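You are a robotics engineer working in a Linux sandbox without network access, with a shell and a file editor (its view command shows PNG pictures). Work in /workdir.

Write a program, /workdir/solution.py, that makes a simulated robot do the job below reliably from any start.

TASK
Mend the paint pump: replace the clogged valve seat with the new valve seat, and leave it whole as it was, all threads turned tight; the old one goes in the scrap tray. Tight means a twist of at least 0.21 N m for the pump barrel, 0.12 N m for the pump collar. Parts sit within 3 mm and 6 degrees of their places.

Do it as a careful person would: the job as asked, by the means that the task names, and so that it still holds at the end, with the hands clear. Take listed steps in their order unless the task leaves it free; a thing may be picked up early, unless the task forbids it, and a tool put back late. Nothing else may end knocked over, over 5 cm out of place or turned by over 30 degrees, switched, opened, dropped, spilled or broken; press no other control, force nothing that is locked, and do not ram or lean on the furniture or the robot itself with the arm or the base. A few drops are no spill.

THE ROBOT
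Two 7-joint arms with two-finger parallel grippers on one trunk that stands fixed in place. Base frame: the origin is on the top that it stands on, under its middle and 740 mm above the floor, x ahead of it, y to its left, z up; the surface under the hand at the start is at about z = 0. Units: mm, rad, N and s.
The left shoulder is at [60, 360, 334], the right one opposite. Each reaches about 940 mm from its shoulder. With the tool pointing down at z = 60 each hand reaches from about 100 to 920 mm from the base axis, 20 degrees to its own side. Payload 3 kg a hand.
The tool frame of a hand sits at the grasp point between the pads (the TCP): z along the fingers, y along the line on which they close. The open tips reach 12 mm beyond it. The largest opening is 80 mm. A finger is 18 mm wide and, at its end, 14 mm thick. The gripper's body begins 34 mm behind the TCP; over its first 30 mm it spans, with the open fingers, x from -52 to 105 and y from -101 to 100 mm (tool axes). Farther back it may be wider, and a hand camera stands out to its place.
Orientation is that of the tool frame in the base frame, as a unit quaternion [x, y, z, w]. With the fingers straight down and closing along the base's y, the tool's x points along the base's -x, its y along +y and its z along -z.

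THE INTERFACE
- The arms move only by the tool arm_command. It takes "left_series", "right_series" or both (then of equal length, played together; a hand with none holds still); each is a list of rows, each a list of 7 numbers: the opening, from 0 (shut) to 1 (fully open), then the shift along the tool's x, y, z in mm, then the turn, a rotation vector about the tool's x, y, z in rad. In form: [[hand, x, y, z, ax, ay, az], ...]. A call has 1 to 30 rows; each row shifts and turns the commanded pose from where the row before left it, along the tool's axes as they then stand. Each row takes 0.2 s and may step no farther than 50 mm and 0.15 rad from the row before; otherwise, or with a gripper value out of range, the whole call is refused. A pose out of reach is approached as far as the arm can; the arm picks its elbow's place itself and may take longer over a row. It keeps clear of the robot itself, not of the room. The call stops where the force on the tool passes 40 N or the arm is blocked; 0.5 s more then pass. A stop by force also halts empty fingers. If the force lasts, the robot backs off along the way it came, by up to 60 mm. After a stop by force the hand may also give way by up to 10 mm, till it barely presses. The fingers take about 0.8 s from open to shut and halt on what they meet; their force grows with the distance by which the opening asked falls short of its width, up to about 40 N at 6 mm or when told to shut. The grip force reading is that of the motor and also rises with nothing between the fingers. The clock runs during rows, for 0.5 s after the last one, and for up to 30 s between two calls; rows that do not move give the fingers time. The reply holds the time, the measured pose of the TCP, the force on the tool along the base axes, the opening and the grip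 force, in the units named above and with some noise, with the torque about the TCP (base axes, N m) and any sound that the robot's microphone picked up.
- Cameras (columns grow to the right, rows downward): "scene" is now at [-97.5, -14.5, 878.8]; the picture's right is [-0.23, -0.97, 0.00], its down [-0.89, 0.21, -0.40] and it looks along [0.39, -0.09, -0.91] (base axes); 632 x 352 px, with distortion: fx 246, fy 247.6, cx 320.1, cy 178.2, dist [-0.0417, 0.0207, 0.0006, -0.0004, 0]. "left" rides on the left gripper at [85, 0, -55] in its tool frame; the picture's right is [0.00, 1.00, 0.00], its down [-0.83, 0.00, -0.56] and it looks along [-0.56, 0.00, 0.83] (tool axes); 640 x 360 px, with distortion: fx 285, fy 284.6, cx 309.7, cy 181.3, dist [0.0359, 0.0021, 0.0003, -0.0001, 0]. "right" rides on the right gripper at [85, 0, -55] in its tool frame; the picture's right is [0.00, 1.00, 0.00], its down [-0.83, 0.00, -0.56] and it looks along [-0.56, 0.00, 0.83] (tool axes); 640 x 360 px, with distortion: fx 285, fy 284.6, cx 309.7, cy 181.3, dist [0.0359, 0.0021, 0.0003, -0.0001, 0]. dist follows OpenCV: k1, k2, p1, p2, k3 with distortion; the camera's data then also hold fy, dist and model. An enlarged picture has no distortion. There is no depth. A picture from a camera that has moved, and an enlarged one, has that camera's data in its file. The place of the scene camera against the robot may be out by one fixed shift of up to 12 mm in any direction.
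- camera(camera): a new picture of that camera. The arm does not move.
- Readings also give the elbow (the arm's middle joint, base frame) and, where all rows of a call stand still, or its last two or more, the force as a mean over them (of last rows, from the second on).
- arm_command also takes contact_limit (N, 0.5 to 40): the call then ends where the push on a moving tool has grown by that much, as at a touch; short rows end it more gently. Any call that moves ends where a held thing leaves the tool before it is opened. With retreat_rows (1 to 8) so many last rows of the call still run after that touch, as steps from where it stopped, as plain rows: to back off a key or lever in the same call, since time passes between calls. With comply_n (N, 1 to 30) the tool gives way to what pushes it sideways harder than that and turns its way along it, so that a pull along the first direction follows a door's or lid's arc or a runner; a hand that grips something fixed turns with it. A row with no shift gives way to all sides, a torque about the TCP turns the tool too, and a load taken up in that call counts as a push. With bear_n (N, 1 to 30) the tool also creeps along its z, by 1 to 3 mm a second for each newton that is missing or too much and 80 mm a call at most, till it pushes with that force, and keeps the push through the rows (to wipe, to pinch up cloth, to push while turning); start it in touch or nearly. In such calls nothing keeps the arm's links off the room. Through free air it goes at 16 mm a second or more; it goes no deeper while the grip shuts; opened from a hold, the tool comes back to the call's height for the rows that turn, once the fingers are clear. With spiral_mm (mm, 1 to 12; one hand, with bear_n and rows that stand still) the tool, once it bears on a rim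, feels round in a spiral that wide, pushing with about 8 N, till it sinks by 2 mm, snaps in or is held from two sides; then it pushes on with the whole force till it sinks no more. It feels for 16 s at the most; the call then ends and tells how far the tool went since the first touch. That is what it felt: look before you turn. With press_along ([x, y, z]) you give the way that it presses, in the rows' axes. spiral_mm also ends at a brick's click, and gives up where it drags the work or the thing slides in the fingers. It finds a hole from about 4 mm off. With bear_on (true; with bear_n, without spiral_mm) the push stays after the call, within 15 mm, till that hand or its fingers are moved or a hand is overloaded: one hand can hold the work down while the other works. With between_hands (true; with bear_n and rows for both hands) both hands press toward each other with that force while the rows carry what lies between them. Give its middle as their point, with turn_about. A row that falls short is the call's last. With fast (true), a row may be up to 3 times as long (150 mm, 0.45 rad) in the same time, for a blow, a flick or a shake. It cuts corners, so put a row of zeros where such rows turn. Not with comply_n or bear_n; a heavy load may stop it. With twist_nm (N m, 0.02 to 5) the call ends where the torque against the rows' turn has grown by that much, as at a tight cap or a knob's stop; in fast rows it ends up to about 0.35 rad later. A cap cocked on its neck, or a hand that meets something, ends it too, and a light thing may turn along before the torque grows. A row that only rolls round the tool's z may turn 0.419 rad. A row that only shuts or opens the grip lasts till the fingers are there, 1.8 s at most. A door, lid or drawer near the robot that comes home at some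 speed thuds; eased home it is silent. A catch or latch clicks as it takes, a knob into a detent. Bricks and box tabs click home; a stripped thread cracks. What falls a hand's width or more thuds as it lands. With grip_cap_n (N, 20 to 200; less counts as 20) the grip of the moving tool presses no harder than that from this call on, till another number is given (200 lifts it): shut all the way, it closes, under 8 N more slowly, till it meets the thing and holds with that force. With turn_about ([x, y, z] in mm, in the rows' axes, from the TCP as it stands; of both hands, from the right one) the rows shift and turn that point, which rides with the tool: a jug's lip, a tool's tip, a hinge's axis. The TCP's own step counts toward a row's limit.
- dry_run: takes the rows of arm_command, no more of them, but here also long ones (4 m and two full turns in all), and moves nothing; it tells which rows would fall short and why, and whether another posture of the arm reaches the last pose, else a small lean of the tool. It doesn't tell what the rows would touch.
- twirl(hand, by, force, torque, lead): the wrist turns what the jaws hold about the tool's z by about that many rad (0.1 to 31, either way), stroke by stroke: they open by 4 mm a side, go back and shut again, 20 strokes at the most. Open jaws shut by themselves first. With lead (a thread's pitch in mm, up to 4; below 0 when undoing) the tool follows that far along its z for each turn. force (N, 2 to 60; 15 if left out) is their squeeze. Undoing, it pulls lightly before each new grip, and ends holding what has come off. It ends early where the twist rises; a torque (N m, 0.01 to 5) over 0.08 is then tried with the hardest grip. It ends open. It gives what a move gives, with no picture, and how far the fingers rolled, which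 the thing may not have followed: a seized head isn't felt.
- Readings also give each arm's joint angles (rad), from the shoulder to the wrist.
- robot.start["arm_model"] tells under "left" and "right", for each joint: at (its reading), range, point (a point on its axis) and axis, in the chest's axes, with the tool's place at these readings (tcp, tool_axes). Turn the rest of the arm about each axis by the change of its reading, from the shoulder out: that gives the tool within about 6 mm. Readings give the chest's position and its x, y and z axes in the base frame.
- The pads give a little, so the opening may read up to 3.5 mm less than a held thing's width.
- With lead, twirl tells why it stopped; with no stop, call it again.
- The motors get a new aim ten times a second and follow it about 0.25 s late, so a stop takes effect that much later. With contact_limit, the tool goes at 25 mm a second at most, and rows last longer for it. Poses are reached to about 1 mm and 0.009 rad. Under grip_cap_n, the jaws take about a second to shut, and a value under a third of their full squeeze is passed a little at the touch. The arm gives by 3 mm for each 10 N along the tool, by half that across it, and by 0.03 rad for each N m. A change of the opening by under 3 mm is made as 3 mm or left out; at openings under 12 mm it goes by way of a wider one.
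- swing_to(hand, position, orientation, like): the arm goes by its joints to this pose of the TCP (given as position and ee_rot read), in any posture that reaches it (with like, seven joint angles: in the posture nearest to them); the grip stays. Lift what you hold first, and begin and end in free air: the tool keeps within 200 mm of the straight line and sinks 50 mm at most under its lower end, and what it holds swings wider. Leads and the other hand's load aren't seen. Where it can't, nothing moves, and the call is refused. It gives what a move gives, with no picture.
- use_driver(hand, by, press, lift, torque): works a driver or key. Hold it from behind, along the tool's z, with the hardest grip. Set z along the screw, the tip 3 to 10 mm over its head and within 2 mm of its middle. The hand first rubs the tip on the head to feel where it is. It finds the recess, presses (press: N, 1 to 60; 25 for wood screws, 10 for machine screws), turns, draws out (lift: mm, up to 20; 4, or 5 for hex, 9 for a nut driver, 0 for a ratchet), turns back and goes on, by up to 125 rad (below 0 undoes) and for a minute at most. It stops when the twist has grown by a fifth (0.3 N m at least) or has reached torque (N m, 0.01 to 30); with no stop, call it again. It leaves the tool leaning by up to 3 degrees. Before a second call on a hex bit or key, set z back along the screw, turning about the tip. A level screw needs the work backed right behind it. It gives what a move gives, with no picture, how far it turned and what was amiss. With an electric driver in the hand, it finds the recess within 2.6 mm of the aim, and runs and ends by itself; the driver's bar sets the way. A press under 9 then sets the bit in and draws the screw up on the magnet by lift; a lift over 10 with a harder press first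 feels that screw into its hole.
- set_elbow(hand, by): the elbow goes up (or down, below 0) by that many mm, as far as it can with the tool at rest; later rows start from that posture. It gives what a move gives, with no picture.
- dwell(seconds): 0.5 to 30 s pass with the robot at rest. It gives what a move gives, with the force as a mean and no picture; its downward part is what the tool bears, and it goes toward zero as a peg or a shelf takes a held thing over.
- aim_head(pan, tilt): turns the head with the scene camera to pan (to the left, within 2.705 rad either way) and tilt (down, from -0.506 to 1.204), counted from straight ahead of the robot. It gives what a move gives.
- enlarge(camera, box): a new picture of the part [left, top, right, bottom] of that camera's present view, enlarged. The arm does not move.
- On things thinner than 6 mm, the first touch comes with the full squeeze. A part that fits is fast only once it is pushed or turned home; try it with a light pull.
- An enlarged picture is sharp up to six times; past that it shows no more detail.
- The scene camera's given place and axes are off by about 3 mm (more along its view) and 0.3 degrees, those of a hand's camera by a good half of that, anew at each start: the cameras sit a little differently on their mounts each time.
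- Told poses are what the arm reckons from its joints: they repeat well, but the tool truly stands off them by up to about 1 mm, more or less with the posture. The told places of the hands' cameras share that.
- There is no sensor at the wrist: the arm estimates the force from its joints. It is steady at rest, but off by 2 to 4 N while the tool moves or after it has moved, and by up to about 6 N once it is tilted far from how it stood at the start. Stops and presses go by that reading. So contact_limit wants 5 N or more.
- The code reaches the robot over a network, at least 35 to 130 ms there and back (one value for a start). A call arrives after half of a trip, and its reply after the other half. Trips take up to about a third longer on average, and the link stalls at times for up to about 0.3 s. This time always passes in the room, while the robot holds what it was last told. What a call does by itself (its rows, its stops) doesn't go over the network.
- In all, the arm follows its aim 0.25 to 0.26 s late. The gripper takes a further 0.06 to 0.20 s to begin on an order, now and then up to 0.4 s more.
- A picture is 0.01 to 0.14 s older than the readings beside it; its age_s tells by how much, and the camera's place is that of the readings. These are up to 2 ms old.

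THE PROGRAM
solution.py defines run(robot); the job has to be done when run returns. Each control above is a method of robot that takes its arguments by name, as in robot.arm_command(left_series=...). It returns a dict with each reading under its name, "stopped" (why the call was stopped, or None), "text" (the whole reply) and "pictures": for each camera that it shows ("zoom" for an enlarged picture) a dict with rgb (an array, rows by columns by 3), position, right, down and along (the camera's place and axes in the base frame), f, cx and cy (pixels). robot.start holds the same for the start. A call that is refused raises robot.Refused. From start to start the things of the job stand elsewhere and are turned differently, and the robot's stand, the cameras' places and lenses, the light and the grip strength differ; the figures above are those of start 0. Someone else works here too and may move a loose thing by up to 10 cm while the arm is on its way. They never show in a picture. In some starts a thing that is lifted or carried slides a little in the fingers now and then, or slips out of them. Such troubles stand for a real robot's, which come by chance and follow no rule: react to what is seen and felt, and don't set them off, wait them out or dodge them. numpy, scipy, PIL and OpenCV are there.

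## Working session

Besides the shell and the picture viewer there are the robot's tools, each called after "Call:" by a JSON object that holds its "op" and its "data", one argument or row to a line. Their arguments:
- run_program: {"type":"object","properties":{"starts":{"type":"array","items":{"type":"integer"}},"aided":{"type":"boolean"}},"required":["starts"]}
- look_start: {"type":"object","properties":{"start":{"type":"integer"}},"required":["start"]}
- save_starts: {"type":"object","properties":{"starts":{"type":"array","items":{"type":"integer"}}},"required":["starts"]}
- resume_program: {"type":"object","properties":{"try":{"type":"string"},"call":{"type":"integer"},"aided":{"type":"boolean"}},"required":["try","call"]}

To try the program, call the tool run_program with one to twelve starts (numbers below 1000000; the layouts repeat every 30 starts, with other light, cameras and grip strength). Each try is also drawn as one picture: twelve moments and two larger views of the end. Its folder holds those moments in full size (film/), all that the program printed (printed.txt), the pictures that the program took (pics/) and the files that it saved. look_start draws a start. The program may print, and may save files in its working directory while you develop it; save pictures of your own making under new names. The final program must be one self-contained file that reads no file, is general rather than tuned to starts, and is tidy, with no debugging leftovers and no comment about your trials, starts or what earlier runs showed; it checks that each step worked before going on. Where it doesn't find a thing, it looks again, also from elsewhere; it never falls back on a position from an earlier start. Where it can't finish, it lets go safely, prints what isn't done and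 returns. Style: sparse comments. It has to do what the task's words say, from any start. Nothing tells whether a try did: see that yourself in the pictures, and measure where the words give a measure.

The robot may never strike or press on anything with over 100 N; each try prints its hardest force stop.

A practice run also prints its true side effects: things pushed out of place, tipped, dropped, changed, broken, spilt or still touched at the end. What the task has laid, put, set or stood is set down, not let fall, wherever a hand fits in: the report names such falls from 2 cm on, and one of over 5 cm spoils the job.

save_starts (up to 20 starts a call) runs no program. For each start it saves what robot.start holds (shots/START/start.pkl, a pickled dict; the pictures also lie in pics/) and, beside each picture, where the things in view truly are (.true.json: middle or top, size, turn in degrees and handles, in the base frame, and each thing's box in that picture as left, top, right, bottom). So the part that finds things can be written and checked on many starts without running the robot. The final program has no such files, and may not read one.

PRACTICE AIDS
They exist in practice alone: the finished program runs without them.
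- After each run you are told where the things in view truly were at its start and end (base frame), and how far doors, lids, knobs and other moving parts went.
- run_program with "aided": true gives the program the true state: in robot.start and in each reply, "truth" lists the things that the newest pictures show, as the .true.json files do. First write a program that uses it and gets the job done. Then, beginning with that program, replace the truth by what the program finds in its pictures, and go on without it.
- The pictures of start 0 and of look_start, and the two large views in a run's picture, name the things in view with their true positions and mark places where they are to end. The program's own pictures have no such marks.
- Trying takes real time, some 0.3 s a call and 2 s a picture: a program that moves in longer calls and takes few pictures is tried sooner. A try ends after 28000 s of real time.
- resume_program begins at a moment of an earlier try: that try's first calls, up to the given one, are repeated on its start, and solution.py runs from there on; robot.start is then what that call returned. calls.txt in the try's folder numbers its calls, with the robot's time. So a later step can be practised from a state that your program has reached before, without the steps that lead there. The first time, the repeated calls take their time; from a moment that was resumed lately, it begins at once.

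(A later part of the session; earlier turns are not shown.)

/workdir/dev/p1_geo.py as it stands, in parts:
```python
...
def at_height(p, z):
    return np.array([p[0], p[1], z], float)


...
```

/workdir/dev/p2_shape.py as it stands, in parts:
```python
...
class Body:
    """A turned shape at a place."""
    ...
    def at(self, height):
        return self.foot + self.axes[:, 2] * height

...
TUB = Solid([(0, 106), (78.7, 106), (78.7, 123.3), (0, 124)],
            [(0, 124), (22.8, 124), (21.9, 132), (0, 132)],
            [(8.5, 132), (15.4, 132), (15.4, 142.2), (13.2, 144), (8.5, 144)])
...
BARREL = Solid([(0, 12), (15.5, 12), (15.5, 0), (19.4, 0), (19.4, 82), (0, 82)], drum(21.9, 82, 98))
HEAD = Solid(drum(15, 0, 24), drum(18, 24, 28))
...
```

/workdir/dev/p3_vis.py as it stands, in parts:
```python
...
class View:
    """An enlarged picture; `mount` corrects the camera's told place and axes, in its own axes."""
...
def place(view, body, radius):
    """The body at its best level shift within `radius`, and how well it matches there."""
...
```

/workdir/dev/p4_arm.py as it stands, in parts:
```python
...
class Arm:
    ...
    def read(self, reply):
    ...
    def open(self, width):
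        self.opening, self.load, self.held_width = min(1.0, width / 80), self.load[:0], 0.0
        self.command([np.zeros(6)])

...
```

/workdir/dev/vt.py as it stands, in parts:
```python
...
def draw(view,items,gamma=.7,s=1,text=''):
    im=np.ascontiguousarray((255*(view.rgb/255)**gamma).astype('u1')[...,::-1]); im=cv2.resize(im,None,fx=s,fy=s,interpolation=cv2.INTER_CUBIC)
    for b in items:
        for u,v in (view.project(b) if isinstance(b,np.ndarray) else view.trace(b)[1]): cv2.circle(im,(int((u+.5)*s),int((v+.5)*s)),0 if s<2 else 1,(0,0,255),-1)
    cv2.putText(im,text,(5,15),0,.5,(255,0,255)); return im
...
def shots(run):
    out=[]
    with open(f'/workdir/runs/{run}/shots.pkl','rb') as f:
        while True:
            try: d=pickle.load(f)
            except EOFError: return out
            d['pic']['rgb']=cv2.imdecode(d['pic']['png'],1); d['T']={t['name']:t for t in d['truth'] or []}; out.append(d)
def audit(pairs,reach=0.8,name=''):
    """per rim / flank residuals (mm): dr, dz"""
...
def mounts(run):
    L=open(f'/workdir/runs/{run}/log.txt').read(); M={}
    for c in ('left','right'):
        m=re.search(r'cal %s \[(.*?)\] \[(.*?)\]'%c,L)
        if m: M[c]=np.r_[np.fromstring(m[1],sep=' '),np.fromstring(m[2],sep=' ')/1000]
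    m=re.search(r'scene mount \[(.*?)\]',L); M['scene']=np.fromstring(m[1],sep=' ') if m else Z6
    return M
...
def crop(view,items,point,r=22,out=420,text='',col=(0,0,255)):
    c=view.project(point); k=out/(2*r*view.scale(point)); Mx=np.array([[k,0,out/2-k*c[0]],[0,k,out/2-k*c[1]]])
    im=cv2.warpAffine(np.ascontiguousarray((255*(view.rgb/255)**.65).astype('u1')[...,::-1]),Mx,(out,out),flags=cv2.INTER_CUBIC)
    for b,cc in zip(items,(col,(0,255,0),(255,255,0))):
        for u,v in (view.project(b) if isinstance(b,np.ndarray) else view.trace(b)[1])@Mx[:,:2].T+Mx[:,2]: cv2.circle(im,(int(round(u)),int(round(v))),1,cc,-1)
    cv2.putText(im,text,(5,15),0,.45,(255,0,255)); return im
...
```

View /tmp/m1.png

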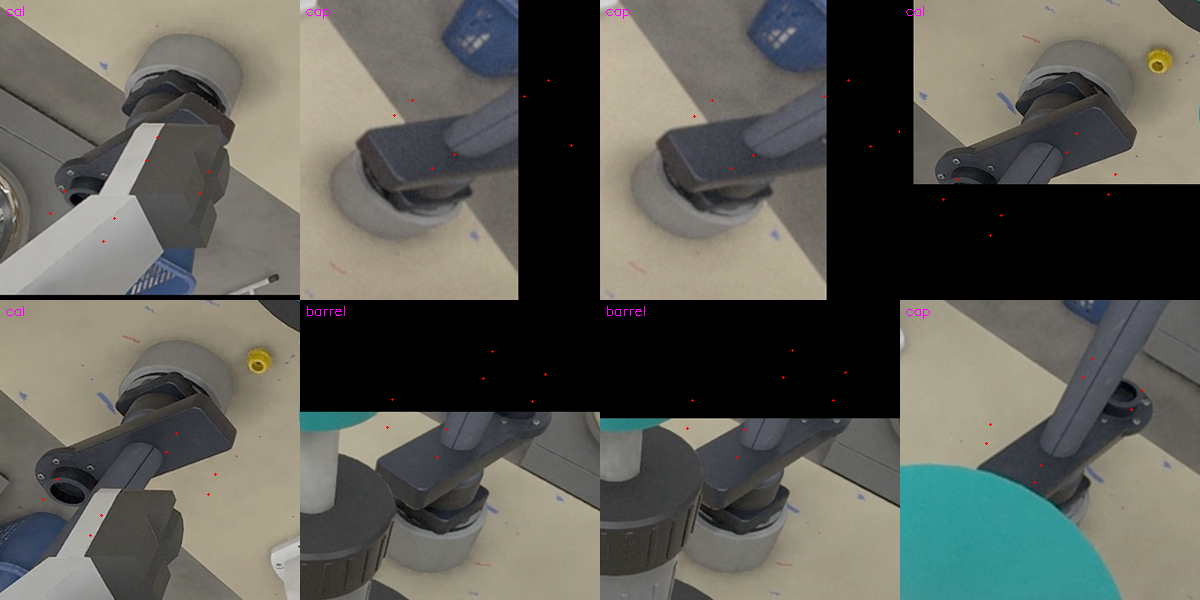

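```bash
cd /workdir && cat > /tmp/t.py <<E
exec(open('dev/vt.py').read())
ims=[]; pairs=[]
for n in (0,3,2,7):
  run=f'025_start{n}'; S=shots(run); M=mounts(run)
  B=[s for s in S if s['tag']=='barrel']
  for k,s in enumerate(B):
    v=View(s['pic'],M[s['cam']]); T=s['T']; c=T['pump barrel']['centre']
    v.blockers=[Body(BARREL,at_height(c,c[2]-46)),Body(HEAD,at_height(c,256))]
    tub,_=place(v,Body(TUB,at_height(c,0)),3)
    if k==0:
        b=Body(BARREL,tub.at(132)); v.blockers=[tub,Body(HEAD,tub.at(256))]; pairs.append((v,b))
        if n in(0,3): ims+=[draw(v,[]),crop(v,[b],b.at(5),30,360),crop(v,[b],b.at(90),30,360)]
audit(pairs,1.2)
cv2.imwrite('/tmp/m1.png',np.vstack([np.hstack(ims[:3]),np.hstack(ims[3:])]))
E
python3 /tmp/t.py
```

```text
   19.4 0.0 n=174 trust=0.90 dr=-0.01 dz=0.67 inl=0.86
   21.9 82.0 n=192 trust=0.97 dr=-0.26 dz=0.84 inl=0.72
   21.9 98.0 n=436 trust=0.80 dr=0.04 dz=0.21 inl=0.56
   flank 1 19 n=24 trust=0.77 dr=0.36 dz=0.00 inl=0.47
   flank 2 19 n=280 trust=0.94 dr=0.65 dz=0.00 inl=0.56
   flank 3 22 n=128 trust=0.97 dr=0.54 dz=-0.00 inl=0.52Traceback (most recent call last):
  File "/tmp/t.py", line 14, in <module>
    cv2.imwrite('/tmp/m1.png',np.vstack([np.hstack(ims[:3]),np.hstack(ims[3:])]))
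                                         ~~~~~~~~~^^^^^^^^^
    return _nx.concatenate(arrs, 1, dtype=dtype, casting=casting)
           ~~~~~~~~~~~~~~~^^^^^^^^^^^^^^^^^^^^^^^^^^^^^^^^^^^^^^^
ValueError: all the input array dimensions except for the concatenation axis must match exactly, but along dimension 0, the array at index 0 has size 358 and the array at index 1 has size 360
```

View /tmp/m1.png

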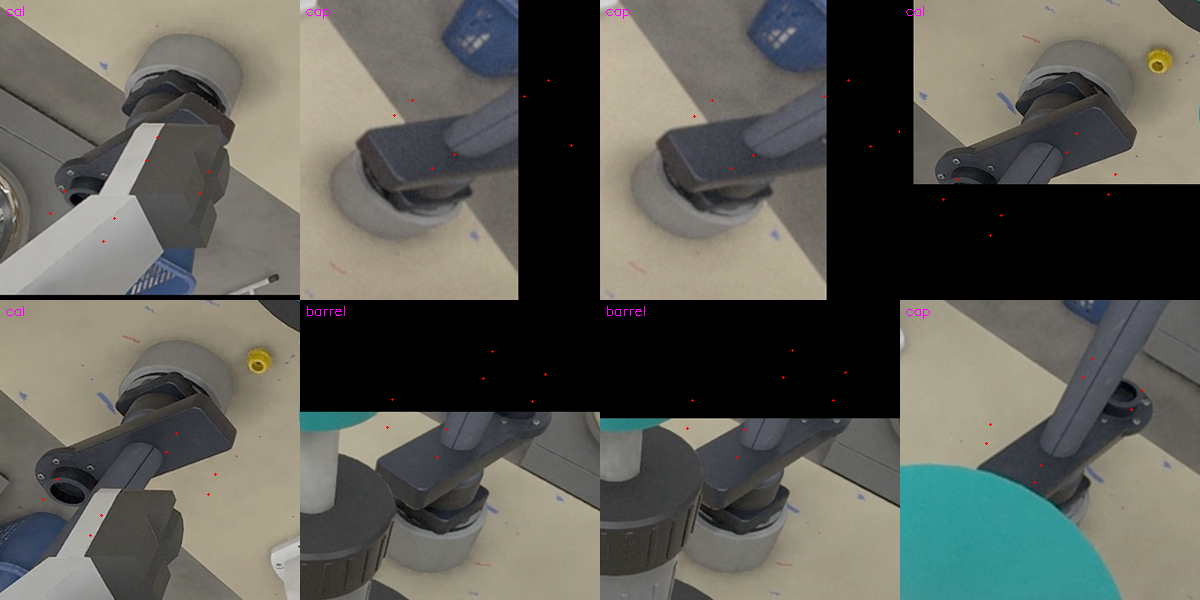

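```bash
cd /workdir && wc -l dev/*.py && cat dev/build.py && cat dev/p1_geo.py dev/p0_log.py dev/p2_shape.py
```

```text
   302 dev/a1.py
   293 dev/a1base.py
   310 dev/a2.py
     7 dev/build.py
    17 dev/e1.py
    31 dev/e10.py
    44 dev/e11.py
    26 dev/e2.py
    13 dev/e3.py
    24 dev/e4.py
    27 dev/e5.py
     6 dev/e6.py
    21 dev/e7.py
    23 dev/e8.py
    18 dev/e9.py
    58 dev/fake.py
     7 dev/fake_hooks.py
    38 dev/kin.py
    62 dev/lib0.py
    11 dev/mont.py
    24 dev/p0_log.py
    68 dev/p1_geo.py
   140 dev/p2_shape.py
   160 dev/p3_vis.py
   255 dev/p4_arm.py
    96 dev/p5_find.py
   652 dev/p6_job.py
    68 dev/vt.py
    26 dev/x1.py
    24 dev/x2.py
  2851 total
# usage: build.py [final] [extra files...] -> solution.py
import sys,os,re
a=sys.argv[1:]; final=a[:1]==['final']; a=a[final:]
names=['p1_geo']+([] if final else ['p0_log'])+['p2_shape','p3_vis','p4_arm','p5_find','p6_job']
s=''.join(open(f'/workdir/dev/{n}.py').read() for n in names+a if os.path.exists(f'/workdir/dev/{n}.py'))
if final: s='\n'.join(l for l in s.split('\n') if not l.rstrip().endswith('# debug')).rstrip()+'\n'; assert 'LOG' not in s
compile(s,'s','exec'); open('/workdir/solution.py','w').write(s); print(len(s.split('\n')),'lines')
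"""Mend the paint pump: swap the clogged valve seat for the new one.

The barrel comes off with collar, plunger and head still on it. The small parts wait on the
tub's lid while the seat is changed. Lengths are in mm, angles in rad, in the base frame.
"""
import cv2
import numpy as np
from scipy.spatial.transform import Rotation

UP = np.array([0.0, 0.0, 1.0])
LEVEL = np.eye(3)
TAU = 2 * np.pi


class Failed(Exception):
    """The job cannot go on."""


class Dropped(Exception):
    """What the hand held has left the fingers."""


def norm(v):
    return float(np.linalg.norm(v))


def unit(v):
    return np.asarray(v, float) / norm(v)


def wrap(angle):
    return (angle + np.pi) % TAU - np.pi


def bearing(v):
    return float(np.arctan2(v[1], v[0]))


def toward(angle):
    return np.array([np.cos(angle), np.sin(angle), 0.0])


def at_height(p, z):
    return np.array([p[0], p[1], z], float)


def turn(vector):
    angle = norm(vector)
    if angle < 1e-12:
        return LEVEL
    x, y, z = np.asarray(vector) / angle
    k = np.array([[0, -z, y], [z, 0, -x], [-y, x, 0]])
    return LEVEL + np.sin(angle) * k + (1 - np.cos(angle)) * k @ k


def turn_vector(rotation):
    return Rotation.from_matrix(rotation).as_rotvec()


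def lean(axes):
    return float(np.arccos(np.clip(axes[2, 2], -1, 1)))


def tool_down(side, tilt=0.0):
    """Tool axes for a hand that leans toward the bearing `side`, its camera on top."""
    return turn(UP * side) @ np.diag([-1.0, 1.0, -1.0]) @ turn([0, tilt, 0])


import pickle, time
np.set_printoptions(precision=2, suppress=True, linewidth=200)
class Log:
    def __init__(s): s.shots=[]; s.tag=''; s.T={}; s.t=0; s.job=None
    def __call__(s,*a):
        with open('log.txt','a') as f: print(f'{s.t:6.1f}',*a,file=f)
    def note(s,r):
        s.t=r.get('time_s',s.t)
        for o in r.get('truth') or []: s.T[o['name']]=o
    def step(s,a,r,n,opt):
        s.note(r)
        extra=[l[:140] for l in r['text'].split('\n') if not l.startswith(('left_','right_','chest','head pan','time_s','left joints','right joints'))]
        s(f"    . {a.name[0]} n={n} p={a.p.round(1)} s={np.degrees(a.pose[3:]).round(1)} w={a.width} f={a.force} tz={a.torque[2]} q3={a.joints[2]:.2f}",opt or '',extra or '')
    def shot(s,cam,r):
        s.note(r); p=dict(r['pictures']['zoom']); p['png']=cv2.imencode('.jpg',p.pop('rgb'),[1,97])[1]
        d=dict(tag=s.tag,cam=cam,pic=p,truth=r.get('truth'),t=s.t,read={k:v for k,v in r.items() if k.startswith(cam)})
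        s.shots.append(1)
        with open('shots.pkl','ab') as f: pickle.dump(d,f)
        s(f'    shot {len(s.shots)-1} {cam} {s.tag}')
    def truth(s,*names):
        return [(n,s.T[n]['centre'],s.T[n].get('yaw'),s.T[n].get('tilt')) for n in names if n in s.T and 'centre' in s.T[n]]
LOG=Log()


class Solid:
    """A turned shape, from closed (radius, height) profiles that run upward on the outside."""
    GRAIN = 4

    def __init__(self, *profiles):
        self.profiles = [np.array(p, float) for p in profiles]
        self.radius, self.height = np.vstack(self.profiles).max(0)
        size = (np.array([self.height, self.radius]) * self.GRAIN + 6).astype(int)
        body = np.zeros(size, np.uint8)
        for p in self.profiles:
            cv2.fillPoly(body, [np.round((p + [0, 0.5]) * self.GRAIN).astype(np.int32)], 1)
        self.body = cv2.erode(body, np.ones((3, 3), np.uint8)) > 0
        rims = []
        for r, z in np.unique(np.vstack(self.profiles), axis=0):
            a = np.linspace(0, TAU, int(min(5 * r, 100 + r)), endpoint=False)
            c, s = np.cos(a), np.sin(a)
            rims.append(np.c_[r * c, r * s, z + 0 * a, -s, c, 0 * a])
        self.rims = np.vstack(rims)

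    def carrying(self, other, height):
        return Solid(*self.profiles, *(p + [0, height] for p in other.profiles))

    def hides(self, points, eye):
        rays = eye - points
        far = np.linalg.norm(rays, axis=1)[:, None]
        rays = rays / far
        span = np.hypot(self.radius, self.height / 2)
        middle = ((UP * self.height / 2 - points) * rays).sum(1)[:, None]
        first, last = np.clip(middle - span, 0.6, far), np.clip(middle + span, 0.6, far)
        p = points[:, None] + rays[:, None] * (first + np.linspace(0, 1, 44) ** 1.6 * (last - first))[..., None]
        rows = np.clip((p[..., 2] + 0.5) * self.GRAIN + 0.5, 0, self.body.shape[0] - 1).astype(int)
        cols = np.minimum(np.hypot(p[..., 0], p[..., 1]) * self.GRAIN + 0.5, self.body.shape[1] - 1)
        return self.body[rows, cols.astype(int)].any(1)

    def outline(self, eye):
        """Points and directions of the rims and flanks that show from `eye`, in the shape's axes."""
        lines = [self.rims]
        for p in self.profiles:
            for (r0, z0), (r1, z1) in zip(p, p[1:]):
                if z1 - z0 < 2:
                    continue
                c = (r0 + (r1 - r0) / (z1 - z0) * (eye[2] - z0)) / max(norm(eye[:2]), 1e-6)
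                t = np.linspace(0.1, 0.9, int(min(z1 - z0, 40)))[:, None]
                for side in (1, -1) if abs(c) < 1 else ():
                    out = toward(bearing(eye) + side * np.arccos(c))
                    a, b = out * r0 + UP * z0, out * r1 + UP * z1
                    lines.append(np.c_[a + t * (b - a), np.tile(unit(b - a), (len(t), 1))])
        lines = np.vstack(lines)
        lines = lines[~self.hides(lines[:, :3], eye)]
        return lines[:, :3], lines[:, 3:]


def beyond(sides):
    """Signed distance from a box, given the distances past each pair of its faces."""
    return np.linalg.norm(np.maximum(sides, 0), axis=-1) + np.minimum(sides.max(-1), 0)


class Body:
    """A turned shape at a place."""

    def __init__(self, solid, foot, axes=LEVEL):
        self.solid, self.foot, self.axes = solid, np.array(foot, float), axes

    def at(self, height):
        return self.foot + self.axes[:, 2] * height

    def moved(self, shift, tilt=(0, 0, 0), pivot=0.0):
        axes = turn(tilt) @ self.axes
        return Body(self.solid, self.at(pivot) + shift - axes[:, 2] * pivot, axes)

    def skin(self):
        return self.solid.rims[::4, :3] @ self.axes.T + self.foot

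    def hides(self, points, eye):
        return self.solid.hides((points - self.foot) @ self.axes, (eye - self.foot) @ self.axes)

    def gap(self, points):
        p = (points - self.foot) @ self.axes
        r, z = np.hypot(p[:, 0], p[:, 1]), p[:, 2]
        return np.min([beyond(np.c_[r - q[:, 0].max(), np.maximum(z - q[:, 1].max(), q[:, 1].min() - z)])
                       for q in self.solid.profiles], 0)


def resting(solid, point, ground, tilt=0.0, heading=0.0):
    """A body that lies on the ground with its middle over `point`, its top tilted toward `heading`."""
    axes = turn(UP * heading) @ turn([0, tilt, 0])
    lowest = (np.vstack(solid.profiles) @ [-np.sin(tilt), np.cos(tilt)]).min()
    return Body(solid, at_height(point - axes[:, 2] * solid.height / 2, ground - lowest), axes)


class Slab:
    """A box, from its extents along its own axes."""

    def __init__(self, extents, origin=np.zeros(3), axes=LEVEL):
        self.extents, self.origin, self.axes = np.array(extents, float), origin, axes
        self.middle, self.half = origin + axes @ self.extents.mean(1), np.ptp(self.extents, axis=1) / 2

    def gap(self, points):
        return beyond(np.abs((points - self.middle) @ self.axes) - self.half)

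    def hides(self, points, eye):
        start, rays = (points - self.middle) @ self.axes, (eye - points) @ self.axes + 1e-9
        a, b = (-self.half - start) / rays, (self.half - start) / rays
        return np.maximum(np.minimum(a, b).max(1), 0) < np.minimum(np.maximum(a, b).min(1), 1)

    def skin(self, step):
        lines = [np.linspace(-1, 1, int(np.ceil(2 * h / step)) + 1) for h in self.half]
        grid = np.stack(np.meshgrid(*lines), -1).reshape(-1, 3)
        return self.middle + grid[np.abs(grid).max(1) == 1] * self.half @ self.axes.T


class Balls:
    def __init__(self, centres, radii):
        self.centres, self.radii = centres, radii

    def gap(self, points):
        return (np.linalg.norm(points[:, None] - self.centres, axis=2) - self.radii).min(1)


def drum(radius, low, high):
    return [(0, low), (radius, low), (radius, high), (0, high)]


LID, NECK, BOSS, PITCH = 124.0, 144.0, 132.0, 3.0
TUB = Solid([(0, 106), (78.7, 106), (78.7, 123.3), (0, 124)],
            [(0, 124), (22.8, 124), (21.9, 132), (0, 132)],
            [(8.5, 132), (15.4, 132), (15.4, 142.2), (13.2, 144), (8.5, 144)])
POT = Solid(drum(77, 0, 106))
SEAT = Solid([(5.5, 0), (7.2, 0), (8.1, 1), (8.1, 8), (12.4, 8), (12.4, 11), (9.2, 11), (9.2, 19), (8.3, 20),
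              (5.5, 20)])
POPPET = Solid([(0, 0), (4.1, 0), (5.2, 1), (5.2, 6), (7.7, 6), (7.7, 16), (6, 18), (0, 18)])
CAGE = Solid([(0, 23), (9.7, 23), (9.7, 0), (12.45, 0), (12.45, 25.5), (11.1, 27), (0, 27)],
             [(0, 27), (6.9, 27), (6.9, 33), (5.35, 35), (0, 35)])
SPRING = Solid([(8.3, 0), (10, 0), (10, 30), (8.3, 30)])
BARREL = Solid([(0, 12), (15.5, 12), (15.5, 0), (19.4, 0), (19.4, 82), (0, 82)], drum(21.9, 82, 98))
HEAD = Solid(drum(15, 0, 24), drum(18, 24, 28))
POST = Solid(drum(70, 0, 50), drum(42, 50, 800))
BASE = Solid(drum(100, 0, 420))
```

```bash
cd /workdir && cat dev/p3_vis.py dev/p4_arm.py
```

```text
# hue, its spread, least saturation
YELLOW, BROWN, BLUE, TEAL, RED = (51, 14, 0.5), (31, 14, 0.42), (222, 20, 0.35), (180, 22, 0.33), (356, 16, 0.35)


class View:
    """An enlarged picture; `mount` corrects the camera's told place and axes, in its own axes."""

    def __init__(self, picture, mount=np.zeros(6)):
        self.rgb = np.asarray(picture['rgb'], np.float32)
        self.f, self.centre = picture['f'], np.array([picture['cx'], picture['cy']])
        self.told = np.array(picture['position'], float)
        u, _, vt = np.linalg.svd(np.array([picture[k] for k in ('right', 'down', 'along')], float).T)
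        self.told_axes = u @ vt
        self.size = np.array(self.rgb.shape[1::-1])
        self.soft = cv2.GaussianBlur(np.sqrt(self.rgb + 12), (0, 0), 1.0)
        self.fields, self.blockers = {}, []
        self.remount(mount)

    def remount(self, mount):
        self.eye = self.told + self.told_axes @ mount[:3]
        self.axes = self.told_axes @ turn(mount[3:])
        return self

    def project(self, points):
        p = (points - self.eye) @ self.axes
        return self.centre + self.f * p[..., :2] / np.maximum(p[..., 2:], 1.0)

    def on_level(self, pixels, z):
        xy = (np.asarray(pixels, float) - self.centre) / self.f
        rays = np.concatenate([xy, np.ones_like(xy[..., :1])], -1) @ self.axes.T
        return self.eye + rays * (z - self.eye[2]) / np.minimum(rays[..., 2:], -1e-3)

    def scale(self, point):
        return self.f / max((point - self.eye) @ self.axes[:, 2], 1.0)

    def shows(self, pixels, margin=2):
        return ((pixels > margin) & (pixels < self.size - 1 - margin)).all(-1)

    def mask(self, colour):
        hue, spread, least = colour
        h, s, v = cv2.split(cv2.cvtColor(cv2.GaussianBlur(self.rgb, (0, 0), 0.7) / 255, cv2.COLOR_RGB2HSV))
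        return ((np.abs((h - hue + 180) % 360 - 180) < spread) & (s > least) & (v > 0.08)).astype(np.float32)

    def sample(self, image, points):
        return pick(image, self.project(points))

    def field(self, blur):
        """Direction of the edges as a doubled angle, of length near 1 on a clear edge."""
        blur = max(1.0, 2 ** (round(2 * np.log2(blur)) / 2))
        if blur not in self.fields:
            image = cv2.GaussianBlur(self.soft, (0, 0), 0.6 * blur)
            gx, gy = cv2.Sobel(image, -1, 1, 0), cv2.Sobel(image, -1, 0, 1)
            xx, yy, xy = (gx * gx).sum(2), (gy * gy).sum(2), (gx * gy).sum(2)
            floor = 6 * np.median(xx + yy) + 0.6 / blur ** 2
            self.fields[blur] = np.dstack([xx - yy, 2 * xy]) / (xx + yy + floor)[..., None]
        return self.fields[blur]

    def sees(self, points, but=None):
        seen = self.shows(self.project(points)) & ((points - self.eye) @ self.axes[:, 2] > 5)
        for blocker in self.blockers:
            if getattr(blocker, 'solid', self) is not but:
                seen &= ~blocker.hides(points, self.eye)
        return seen

    def trace(self, body):
        """The visible outline: points in the body's axes, their pixels and the normals there."""
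        local, along = body.solid.outline((self.eye - body.foot) @ body.axes)
        points = local @ body.axes.T + body.foot
        pixels = self.project(points)
        d = self.project(points + 0.05 * along @ body.axes.T) - pixels
        normals = d[:, ::-1] * [1, -1] / (np.linalg.norm(d, axis=1)[:, None] + 1e-9)
        keep = self.sees(points, body.solid)
        return local[keep], pixels[keep], normals[keep]

    def match(self, body, shifts=np.zeros((1, 3)), slack=0.0):
        """How well the outline lies on edges (at most 1), for each shift of the body."""
        local, _, normals = self.trace(body)
        if len(local) < 20:
            return np.zeros(len(shifts))
        every = 1 + len(local) * len(shifts) // 250000
        points = (local @ body.axes.T + body.foot)[::every]
        blur = slack * self.scale(points.mean(0))
        return self.agreement(self.project(points + shifts[:, None]), normals[::every], blur).mean(1)

    def agreement(self, pixels, normals, blur):
        x, y = np.moveaxis(normals, -1, 0)
        return (pick(self.field(max(1.0, blur)), pixels) * np.stack([x * x - y * y, 2 * x * y], -1)).sum(-1)

    def edges(self, pixels, normals, reach):
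        """Offset of the nearest clear edge along each normal, and how far it can be trusted."""
        t = np.arange(-np.ceil(reach) - 2, np.ceil(reach) + 2.1, 0.5)
        along = normals[:, ::-1] * [1, -1]
        line = pixels[:, None] + normals[:, None] * t[:, None]
        line = sum(pick(self.soft, line + k * along[:, None]) for k in (-1.5, 0, 1.5)) / 3
        rise = np.linalg.norm(line[:, 4:] - line[:, :-4], axis=2)
        t = t[2:-2]
        peak = (rise[:, 1:-1] >= rise[:, :-2]) & (rise[:, 1:-1] > rise[:, 2:])
        merit = peak * np.sqrt(rise[:, 1:-1]) * np.exp(-(t[1:-1] / reach) ** 2)
        i, k = np.arange(len(pixels)), merit.argmax(1) + 1
        a, b, c = rise[i, k - 1], rise[i, k], rise[i, k + 1]
        offset = t[k] + 0.25 * np.clip((c - a) / np.maximum(2 * b - a - c, 1e-6), -1, 1)
        return offset, peak.any(1) * b ** 2 / (b ** 2 + 0.5 ** 2)


def pick(image, pixels):
    flat = pixels.reshape(-1, 2).astype(np.float32)
    padded = np.pad(flat, ((0, -len(flat) % 256), (0, 0))).reshape(-1, 256, 2)
    values = cv2.remap(image, padded, None, cv2.INTER_LINEAR)
    return values.reshape(-1, *image.shape[2:])[:len(flat)].reshape(pixels.shape[:-1] + image.shape[2:])


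def fit(scene, spread, reaches=(1.2, 0.8, 0.5, 0.35, 0.35)):
    """Find the x, near 0 within `spread`, that lays the outlines on the edges.

    scene(x) yields pairs of a view and a body.
    """
    spread = np.array(spread, float)
    x = np.zeros(len(spread))
    for reach in reaches:
        traces, gaps, trust = [], [], []
        for view, body in scene(x):
            local, pixels, normals = view.trace(body)
            traces.append((local, pixels, normals))
            if len(local):
                span = np.clip(reach * view.scale(body.at(local[:, 2].mean())), 1.5, 14)
                offset, weight = view.edges(pixels, normals, span)
                gaps.append(offset)
                trust.append(np.c_[weight, np.full(len(local), 0.35 * span)])
        if not gaps:
            break
        gaps, (weight, width) = np.concatenate(gaps), np.vstack(trust).T
        slope = np.array([np.concatenate([
            ((view.project(local @ body.axes.T + body.foot) - pixels) * normals).sum(1)
            for (view, body), (local, pixels, normals) in zip(scene(x + d), traces)])
            for d in np.diag(spread) * 0.01]).T * 100
        step = np.zeros(len(x))
        for k in range(6):
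            w = 0.3 * weight / width ** 2 / (1 + ((gaps - slope @ step) / (width * (1 + (k < 2)))) ** 2) ** 2
            step = np.linalg.solve(slope.T * w @ slope + np.eye(len(x)), slope.T * w @ gaps - x / spread)
        x = x + step * spread
    return x


def disc(radius, step):
    r = np.arange(-int(radius / step), int(radius / step) + 1) * step
    grid = np.stack(np.meshgrid(r, r, [0.0]), -1).reshape(-1, 3)
    return grid[np.linalg.norm(grid, axis=1) <= radius]


def place(view, body, radius):
    """The body at its best level shift within `radius`, and how well it matches there."""
    while radius > 0.8:
        step = max(0.35, radius / 14)
        shifts = disc(radius, step)
        body = body.moved(shifts[view.match(body, shifts, slack=0.6 * step).argmax()])
        radius = 2 * step
    body = body.moved([*fit(lambda x: [(view, body.moved([*x, 0]))], [1, 1], (0.7, 0.45, 0.35)), 0])
    return body, view.match(body)[0]


HAND = np.vstack([Slab([(-24, 24), (-101, 101), (-100, -34)]).skin(16),
                  Slab([(-52, -28), (-16, 16), (-87, -46)]).skin(14),
                  Slab([(-11, 11), (-22, 22), (-15, 15)], np.array([93, 0, -69]), turn([0, -0.6, 0])).skin(14),
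                  Slab([(28, 82), (-12, 12), (-97, -75)]).skin(20)])


def fingers(width, origin=np.zeros(3), axes=LEVEL):
    return [Slab([x, sorted(side * (width / 2 + np.array(y))), z], origin, axes) for side in (1, -1)
            for x, y, z in (((-9, 9), (0, 14), (-12, 12)), ((-10, 10), (4, 28), (-34, -12)))]


def pose_at(p, side, tilt=0.0):
    return np.array([*p[:3], side, tilt], float)


def shifted(pose, shift):
    return pose_at(pose[:3] + shift, *pose[3:])


class Arm:
    """One arm. A pose is the tool's place, the side its hand leans to, and its tilt."""

    def __init__(self, robot, name):
        self.robot, self.name = robot, name
        model, chest = robot.start['arm_model'][name], np.array(robot.start['chest position'])
        self.zero, self.limits = np.array(model['at']), np.array(model['range'])
        self.pivots, self.lines = np.array(model['point']) + chest, [unit(a) for a in model['axis']]
        self.tcp, self.tool = np.array(model['tcp']) + chest, np.array(model['tool_axes']).T
        self.base = at_height(self.pivots[0], 0)
        outward = np.sign(self.base[1])
        self.rest = pose_at(self.base + [240, 270 * outward, 450], outward * np.pi / 4)
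        self.mount, self.opening, self.load, self.held_width = np.zeros(6), 1.0, np.zeros((0, 3)), 0.0
        self.calm, self.offset = True, np.zeros(3)
        self.read(robot.start)
        lens = dict(robot.camera(camera=name)['pictures'][name])
        lens['position'] = np.array(lens['position']) - self.p
        self.lens = View({**lens, **{k: np.array(lens[k]) @ self.axes for k in ('position', 'right', 'down', 'along')}})

    def read(self, reply):
        def get(key):
            return np.array(reply[f'{self.name}_{key}'], float)
        self.axes = Rotation.from_quat(get('ee_rot')).as_matrix()
        self.p = get('position') + self.axes @ self.offset
        self.joints, self.width = get('joint angles'), float(get('grip_width'))
        self.force, self.torque = get('force'), get('ft_torque')
        side = bearing(self.axes[:, 1]) - np.pi / 2
        self.pose = pose_at(self.p, side, np.arctan2(-self.axes[:, 2] @ toward(side), -self.axes[2, 2]))
        return reply

    def chain(self, joints):
        axes, shift, pivots, lines = LEVEL, np.zeros(3), [], []
        for pivot, line, angle in zip(self.pivots, self.lines, joints - self.zero):
            pivots.append(axes @ pivot + shift)
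            lines.append(axes @ line)
            axes = axes @ turn(line * angle)
            shift = pivots[-1] - axes @ pivot
        return axes @ self.tcp + shift, axes @ self.tool, np.array(pivots), np.array(lines)

    def solve(self, pose, seed=None, margin=0.1):
        """Joint angles for a pose, with the elbow up, or None."""
        middle, half = self.limits.mean(1), np.ptp(self.limits, axis=1) / 2
        if seed is None:
            sense, out = np.sign(self.lines[0][2]), bearing(pose[:3] - self.base)
            seed = [sense * out, 0.2, 0, 2.3, 0, 0.7, wrap(sense * (out - pose[3]) - middle[6]) + middle[6]]
        q, goal = np.array(seed, float), tool_down(*pose[3:])
        for _ in range(25):
            p, axes, pivots, lines = self.chain(q)
            miss = np.r_[(pose[:3] - p) / 300, turn_vector(goal @ axes.T)]
            if norm(miss) < 2e-3:
                return q if (np.abs(q - middle) < half - margin).all() and q[3] > 0.9 else None
            slope = np.vstack([np.cross(lines, p - pivots).T / 300, lines.T])
            ease = -0.1 * ((q - middle) / half) ** 5 - 0.3 * q * (np.arange(7) == 2)
            step = ease + slope.T @ np.linalg.solve(slope @ slope.T + 1e-4 * np.eye(6), miss - slope @ ease)
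            q += step * min(1, 0.5 / np.abs(step).max())
        return None

    def links(self, joints, with_hand=False):
        p, axes, pivots, lines = self.chain(joints)
        balls = [(0, 0, -130, 52), (-50, 0, -140, 45), (0, 0, -170, 52), (0, 0, -212, 52)]
        if with_hand:
            balls += [(0, -60, -50, 70), (0, 60, -50, 70), (70, 0, -65, 55), (0, 0, -10, 45)]
        wrist, balls = pivots[5], np.array(balls, float)
        others = [wrist, wrist + 55 * lines[5], wrist - 55 * lines[5]]
        others += [wrist + (pivots[3] - wrist) * k for k in (0.2, 0.4, 0.6, 0.8)]
        return Balls(np.vstack([balls[:, :3] @ axes.T + p, others]), np.r_[balls[:, 3], 60, 52, 52, [68] * 4])

    def hull(self, width):
        return np.vstack([HAND, *(f.skin(12) for f in fingers(width))])

    def gap(self, pose, joints, hull, obstacles):
        links = self.links(joints)
        points = np.vstack([hull @ tool_down(*pose[3:]).T + pose[:3], links.centres])
        radii = np.r_[np.zeros(len(hull)), links.radii]
        return min((o.gap(points) - radii).min() for o in obstacles)

    def room(self, poses, hull, obstacles, margin=0.15):
        """Least clearance over poses that follow one another; very low if one is out of reach."""
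        least, joints = np.inf, None
        for pose in poses:
            joints = self.solve(pose, joints, margin)
            if joints is None:
                return -1000.0
            least = min(least, self.gap(pose, joints, hull, obstacles))
            if least < 0:
                break
        return least

    def sweep(self, a, b):
        """Poses from a to b, swinging round the arm's base."""
        ends = np.array([[norm((p[:3] - self.base)[:2]), bearing(p[:3] - self.base), *p[2:]] for p in (a, b)])
        change = np.abs(ends[1] - ends[0])
        length = norm(change[:3] * [1, ends[:, 0].max(), 1])
        count = int(np.ceil(max(length / 35, norm(change[3:]) / 0.13, 1e-9)))
        return [pose_at(self.base + r * toward(angle) + UP * z, side, tilt)
                for r, angle, z, side, tilt in np.linspace(*ends, count + 1)[1:]]

    def detours(self, start, goal):
        yield []
        for z in range(int(max(start[2], goal[2])) + 20, 470, 45):
            yield [shifted(p, UP * (z - p[2])) for p in (start, goal)]
        chance = np.random.default_rng(0)
        for _ in range(60):
            ups = [shifted(p, UP * chance.uniform(0, max(340 - p[2], 0))) for p in (start, goal)]
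            out = np.mean([bearing(p[:3] - self.base) for p in ups]) + chance.normal(0, 0.4)
            hub = self.base + toward(out) * chance.uniform(330, 600) + UP * chance.uniform(300, 480)
            yield [ups[0], pose_at(hub, (start[3] + goal[3]) / 2), ups[1]]

    def route(self, goal, obstacles):
        end = self.solve(goal)
        if end is None:
            return None
        hull, start = np.vstack([self.hull(self.width), self.load]), self.pose
        ends = [(p, min(self.gap(p, q, hull, obstacles), 7) - 2) for p, q in ((start, self.joints), (goal, end))]
        sense = np.sign(self.lines[0][2])
        side = start[3] + sense * (end[0] - self.joints[0] - end[6] + self.joints[6])
        goal = pose_at(goal, side + wrap(goal[3] - side), goal[4])
        for stops in self.detours(start, goal):
            stops = [start, *stops, goal]
            path, joints = [p for a, b in zip(stops, stops[1:]) for p in self.sweep(a, b)], self.joints
            for pose in path:
                joints = self.solve(pose, joints, margin=0.03)
                need = min(15, *(gap + 0.1 * norm((pose - p)[:2]) for p, gap in ends))
                if joints is None or self.gap(pose, joints, hull, obstacles) < need:
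                    break
            else:
                return path
        return None

    def command(self, rows, **options):
        series = [[self.opening, *map(float, row)] for row in rows]
        reply = self.read(self.robot.arm_command(**{self.name + '_series': series}, **options))
        LOG.step(self, reply, len(rows), options)  # debug
        self.calm = False
        self.check_grip()
        return reply

    def pause(self):
        if not self.calm:
            self.read(self.robot.dwell(seconds=0.5))
            self.calm = True
            self.check_grip()

    def check_grip(self):
        if self.width < self.held_width - 3:
            self.load, self.held_width = self.load[:0], 0.0
            raise Dropped

    def move(self, *poses, step=40.0, **options):
        """Go through the poses in straight lines; True if the arm was stopped on the way."""
        ahead = [(pose[:3] - axes @ self.offset, axes) for pose in poses for axes in [tool_down(*pose[3:])]]
        for _ in range(len(ahead) + 20):
            p, axes, rows = self.p - self.axes @ self.offset, self.axes, []
            while ahead and len(rows) < 30:
                shift, spin = ahead[0][0] - p, turn_vector(axes.T @ ahead[0][1])
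                count = np.ceil(max(norm(shift) / step, norm(spin) / 0.145, 1e-9) - 1e-6)
                if count <= 1:
                    count, ahead = 1, ahead[1:]
                rows.append(np.r_[shift @ axes, spin] / count)
                p, axes = p + shift / count, axes @ turn(spin / count)
            if self.command(rows, **options)['stopped']:
                return True
            if not ahead:
                break
        return False

    def go(self, *poses, step=40.0):
        if self.move(*poses, step=step) or norm(self.p - poses[-1][:3]) > 12:
            raise Failed(f'the {self.name} arm was held up')

    def nudge(self, shift, step=4.0, **options):
        """Shift the tool without turning it; True if it was stopped on the way."""
        count = int(np.clip(np.ceil(norm(shift) / step), 1, 30))
        return bool(self.command([np.r_[shift @ self.axes / count, 0, 0, 0]] * count, **options)['stopped'])

    def settle(self, pose, within=0.4, point=np.zeros(3)):
        """Bring a point of the tool to where the pose has it."""
        axes = tool_down(*pose[3:])
        for k in range(6):
            self.pause()
            miss = pose[:3] - self.p + (axes - self.axes) @ point
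            if norm(miss) > 4 or norm(turn_vector(self.axes.T @ axes)) > 0.013 + 0.002 * k:
                self.go(pose, step=15)
            elif norm(miss * [1, 1, 0.5]) > within + 0.04 * k:
                self.nudge(0.75 * miss)
            else:
                break

    def travel(self, goal, obstacles):
        path = self.route(goal, obstacles)
        if path is None:
            raise Failed(f'the {self.name} arm finds no clear way')
        self.go(*path)
        self.settle(goal, 2.5)

    def open(self, width):
        self.opening, self.load, self.held_width = min(1.0, width / 80), self.load[:0], 0.0
        self.command([np.zeros(6)])

    def shut(self):
        self.opening = 0.0
        self.command([np.zeros(6)])
        return self.width

    def look(self, point, radius):
        """An enlarged picture round a point."""
        self.pause()
        local = (point - self.p) @ self.axes + self.offset
        view = enlarged(self.robot, self.name, self.lens, local, radius, self.mount)
        view.blockers = fingers(self.width - 2, self.p, self.axes)
        return view

    def centre_fingers(self):
        """Put the tool's point on the plane about which the open fingers look alike."""
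        view = self.look(self.p + 5 * self.axes[:, 2], 45)
        y, z = np.meshgrid(np.arange(3, 17, 0.2) + self.width / 2, np.arange(-2.0, 11))
        face, light = np.dstack([np.full_like(y, 9), y, z]), view.soft.mean(2)

        def symmetry(shift):
            a, b = (np.diff(view.sample(light, self.p + (face * [1, k, 1] + shift) @ self.axes.T)) for k in (1, -1))
            return (a * b).sum() / (norm(a) * norm(b) + 1e-9)

        shift = max(grid((0, 1), (-3, 3, 0.05), (0, 1)), key=symmetry)
        LOG('fingers', self.name, shift[1], symmetry(shift))  # debug
        if symmetry(shift) > 0.6:
            self.offset, self.p = self.offset + shift, self.p + self.axes @ shift


def enlarged(robot, camera, view, point, radius, mount):
    half = view.size * np.clip(radius * view.scale(point) / view.size[1], 1 / 12, 0.5)
    middle = np.clip(view.project(point), half, view.size - half)
    reply = robot.enlarge(camera=camera, box=[int(round(v)) for v in (*(middle - half), *(middle + half))])
    LOG.shot(camera, reply)  # debug
    return View(reply['pictures']['zoom'], mount)
```

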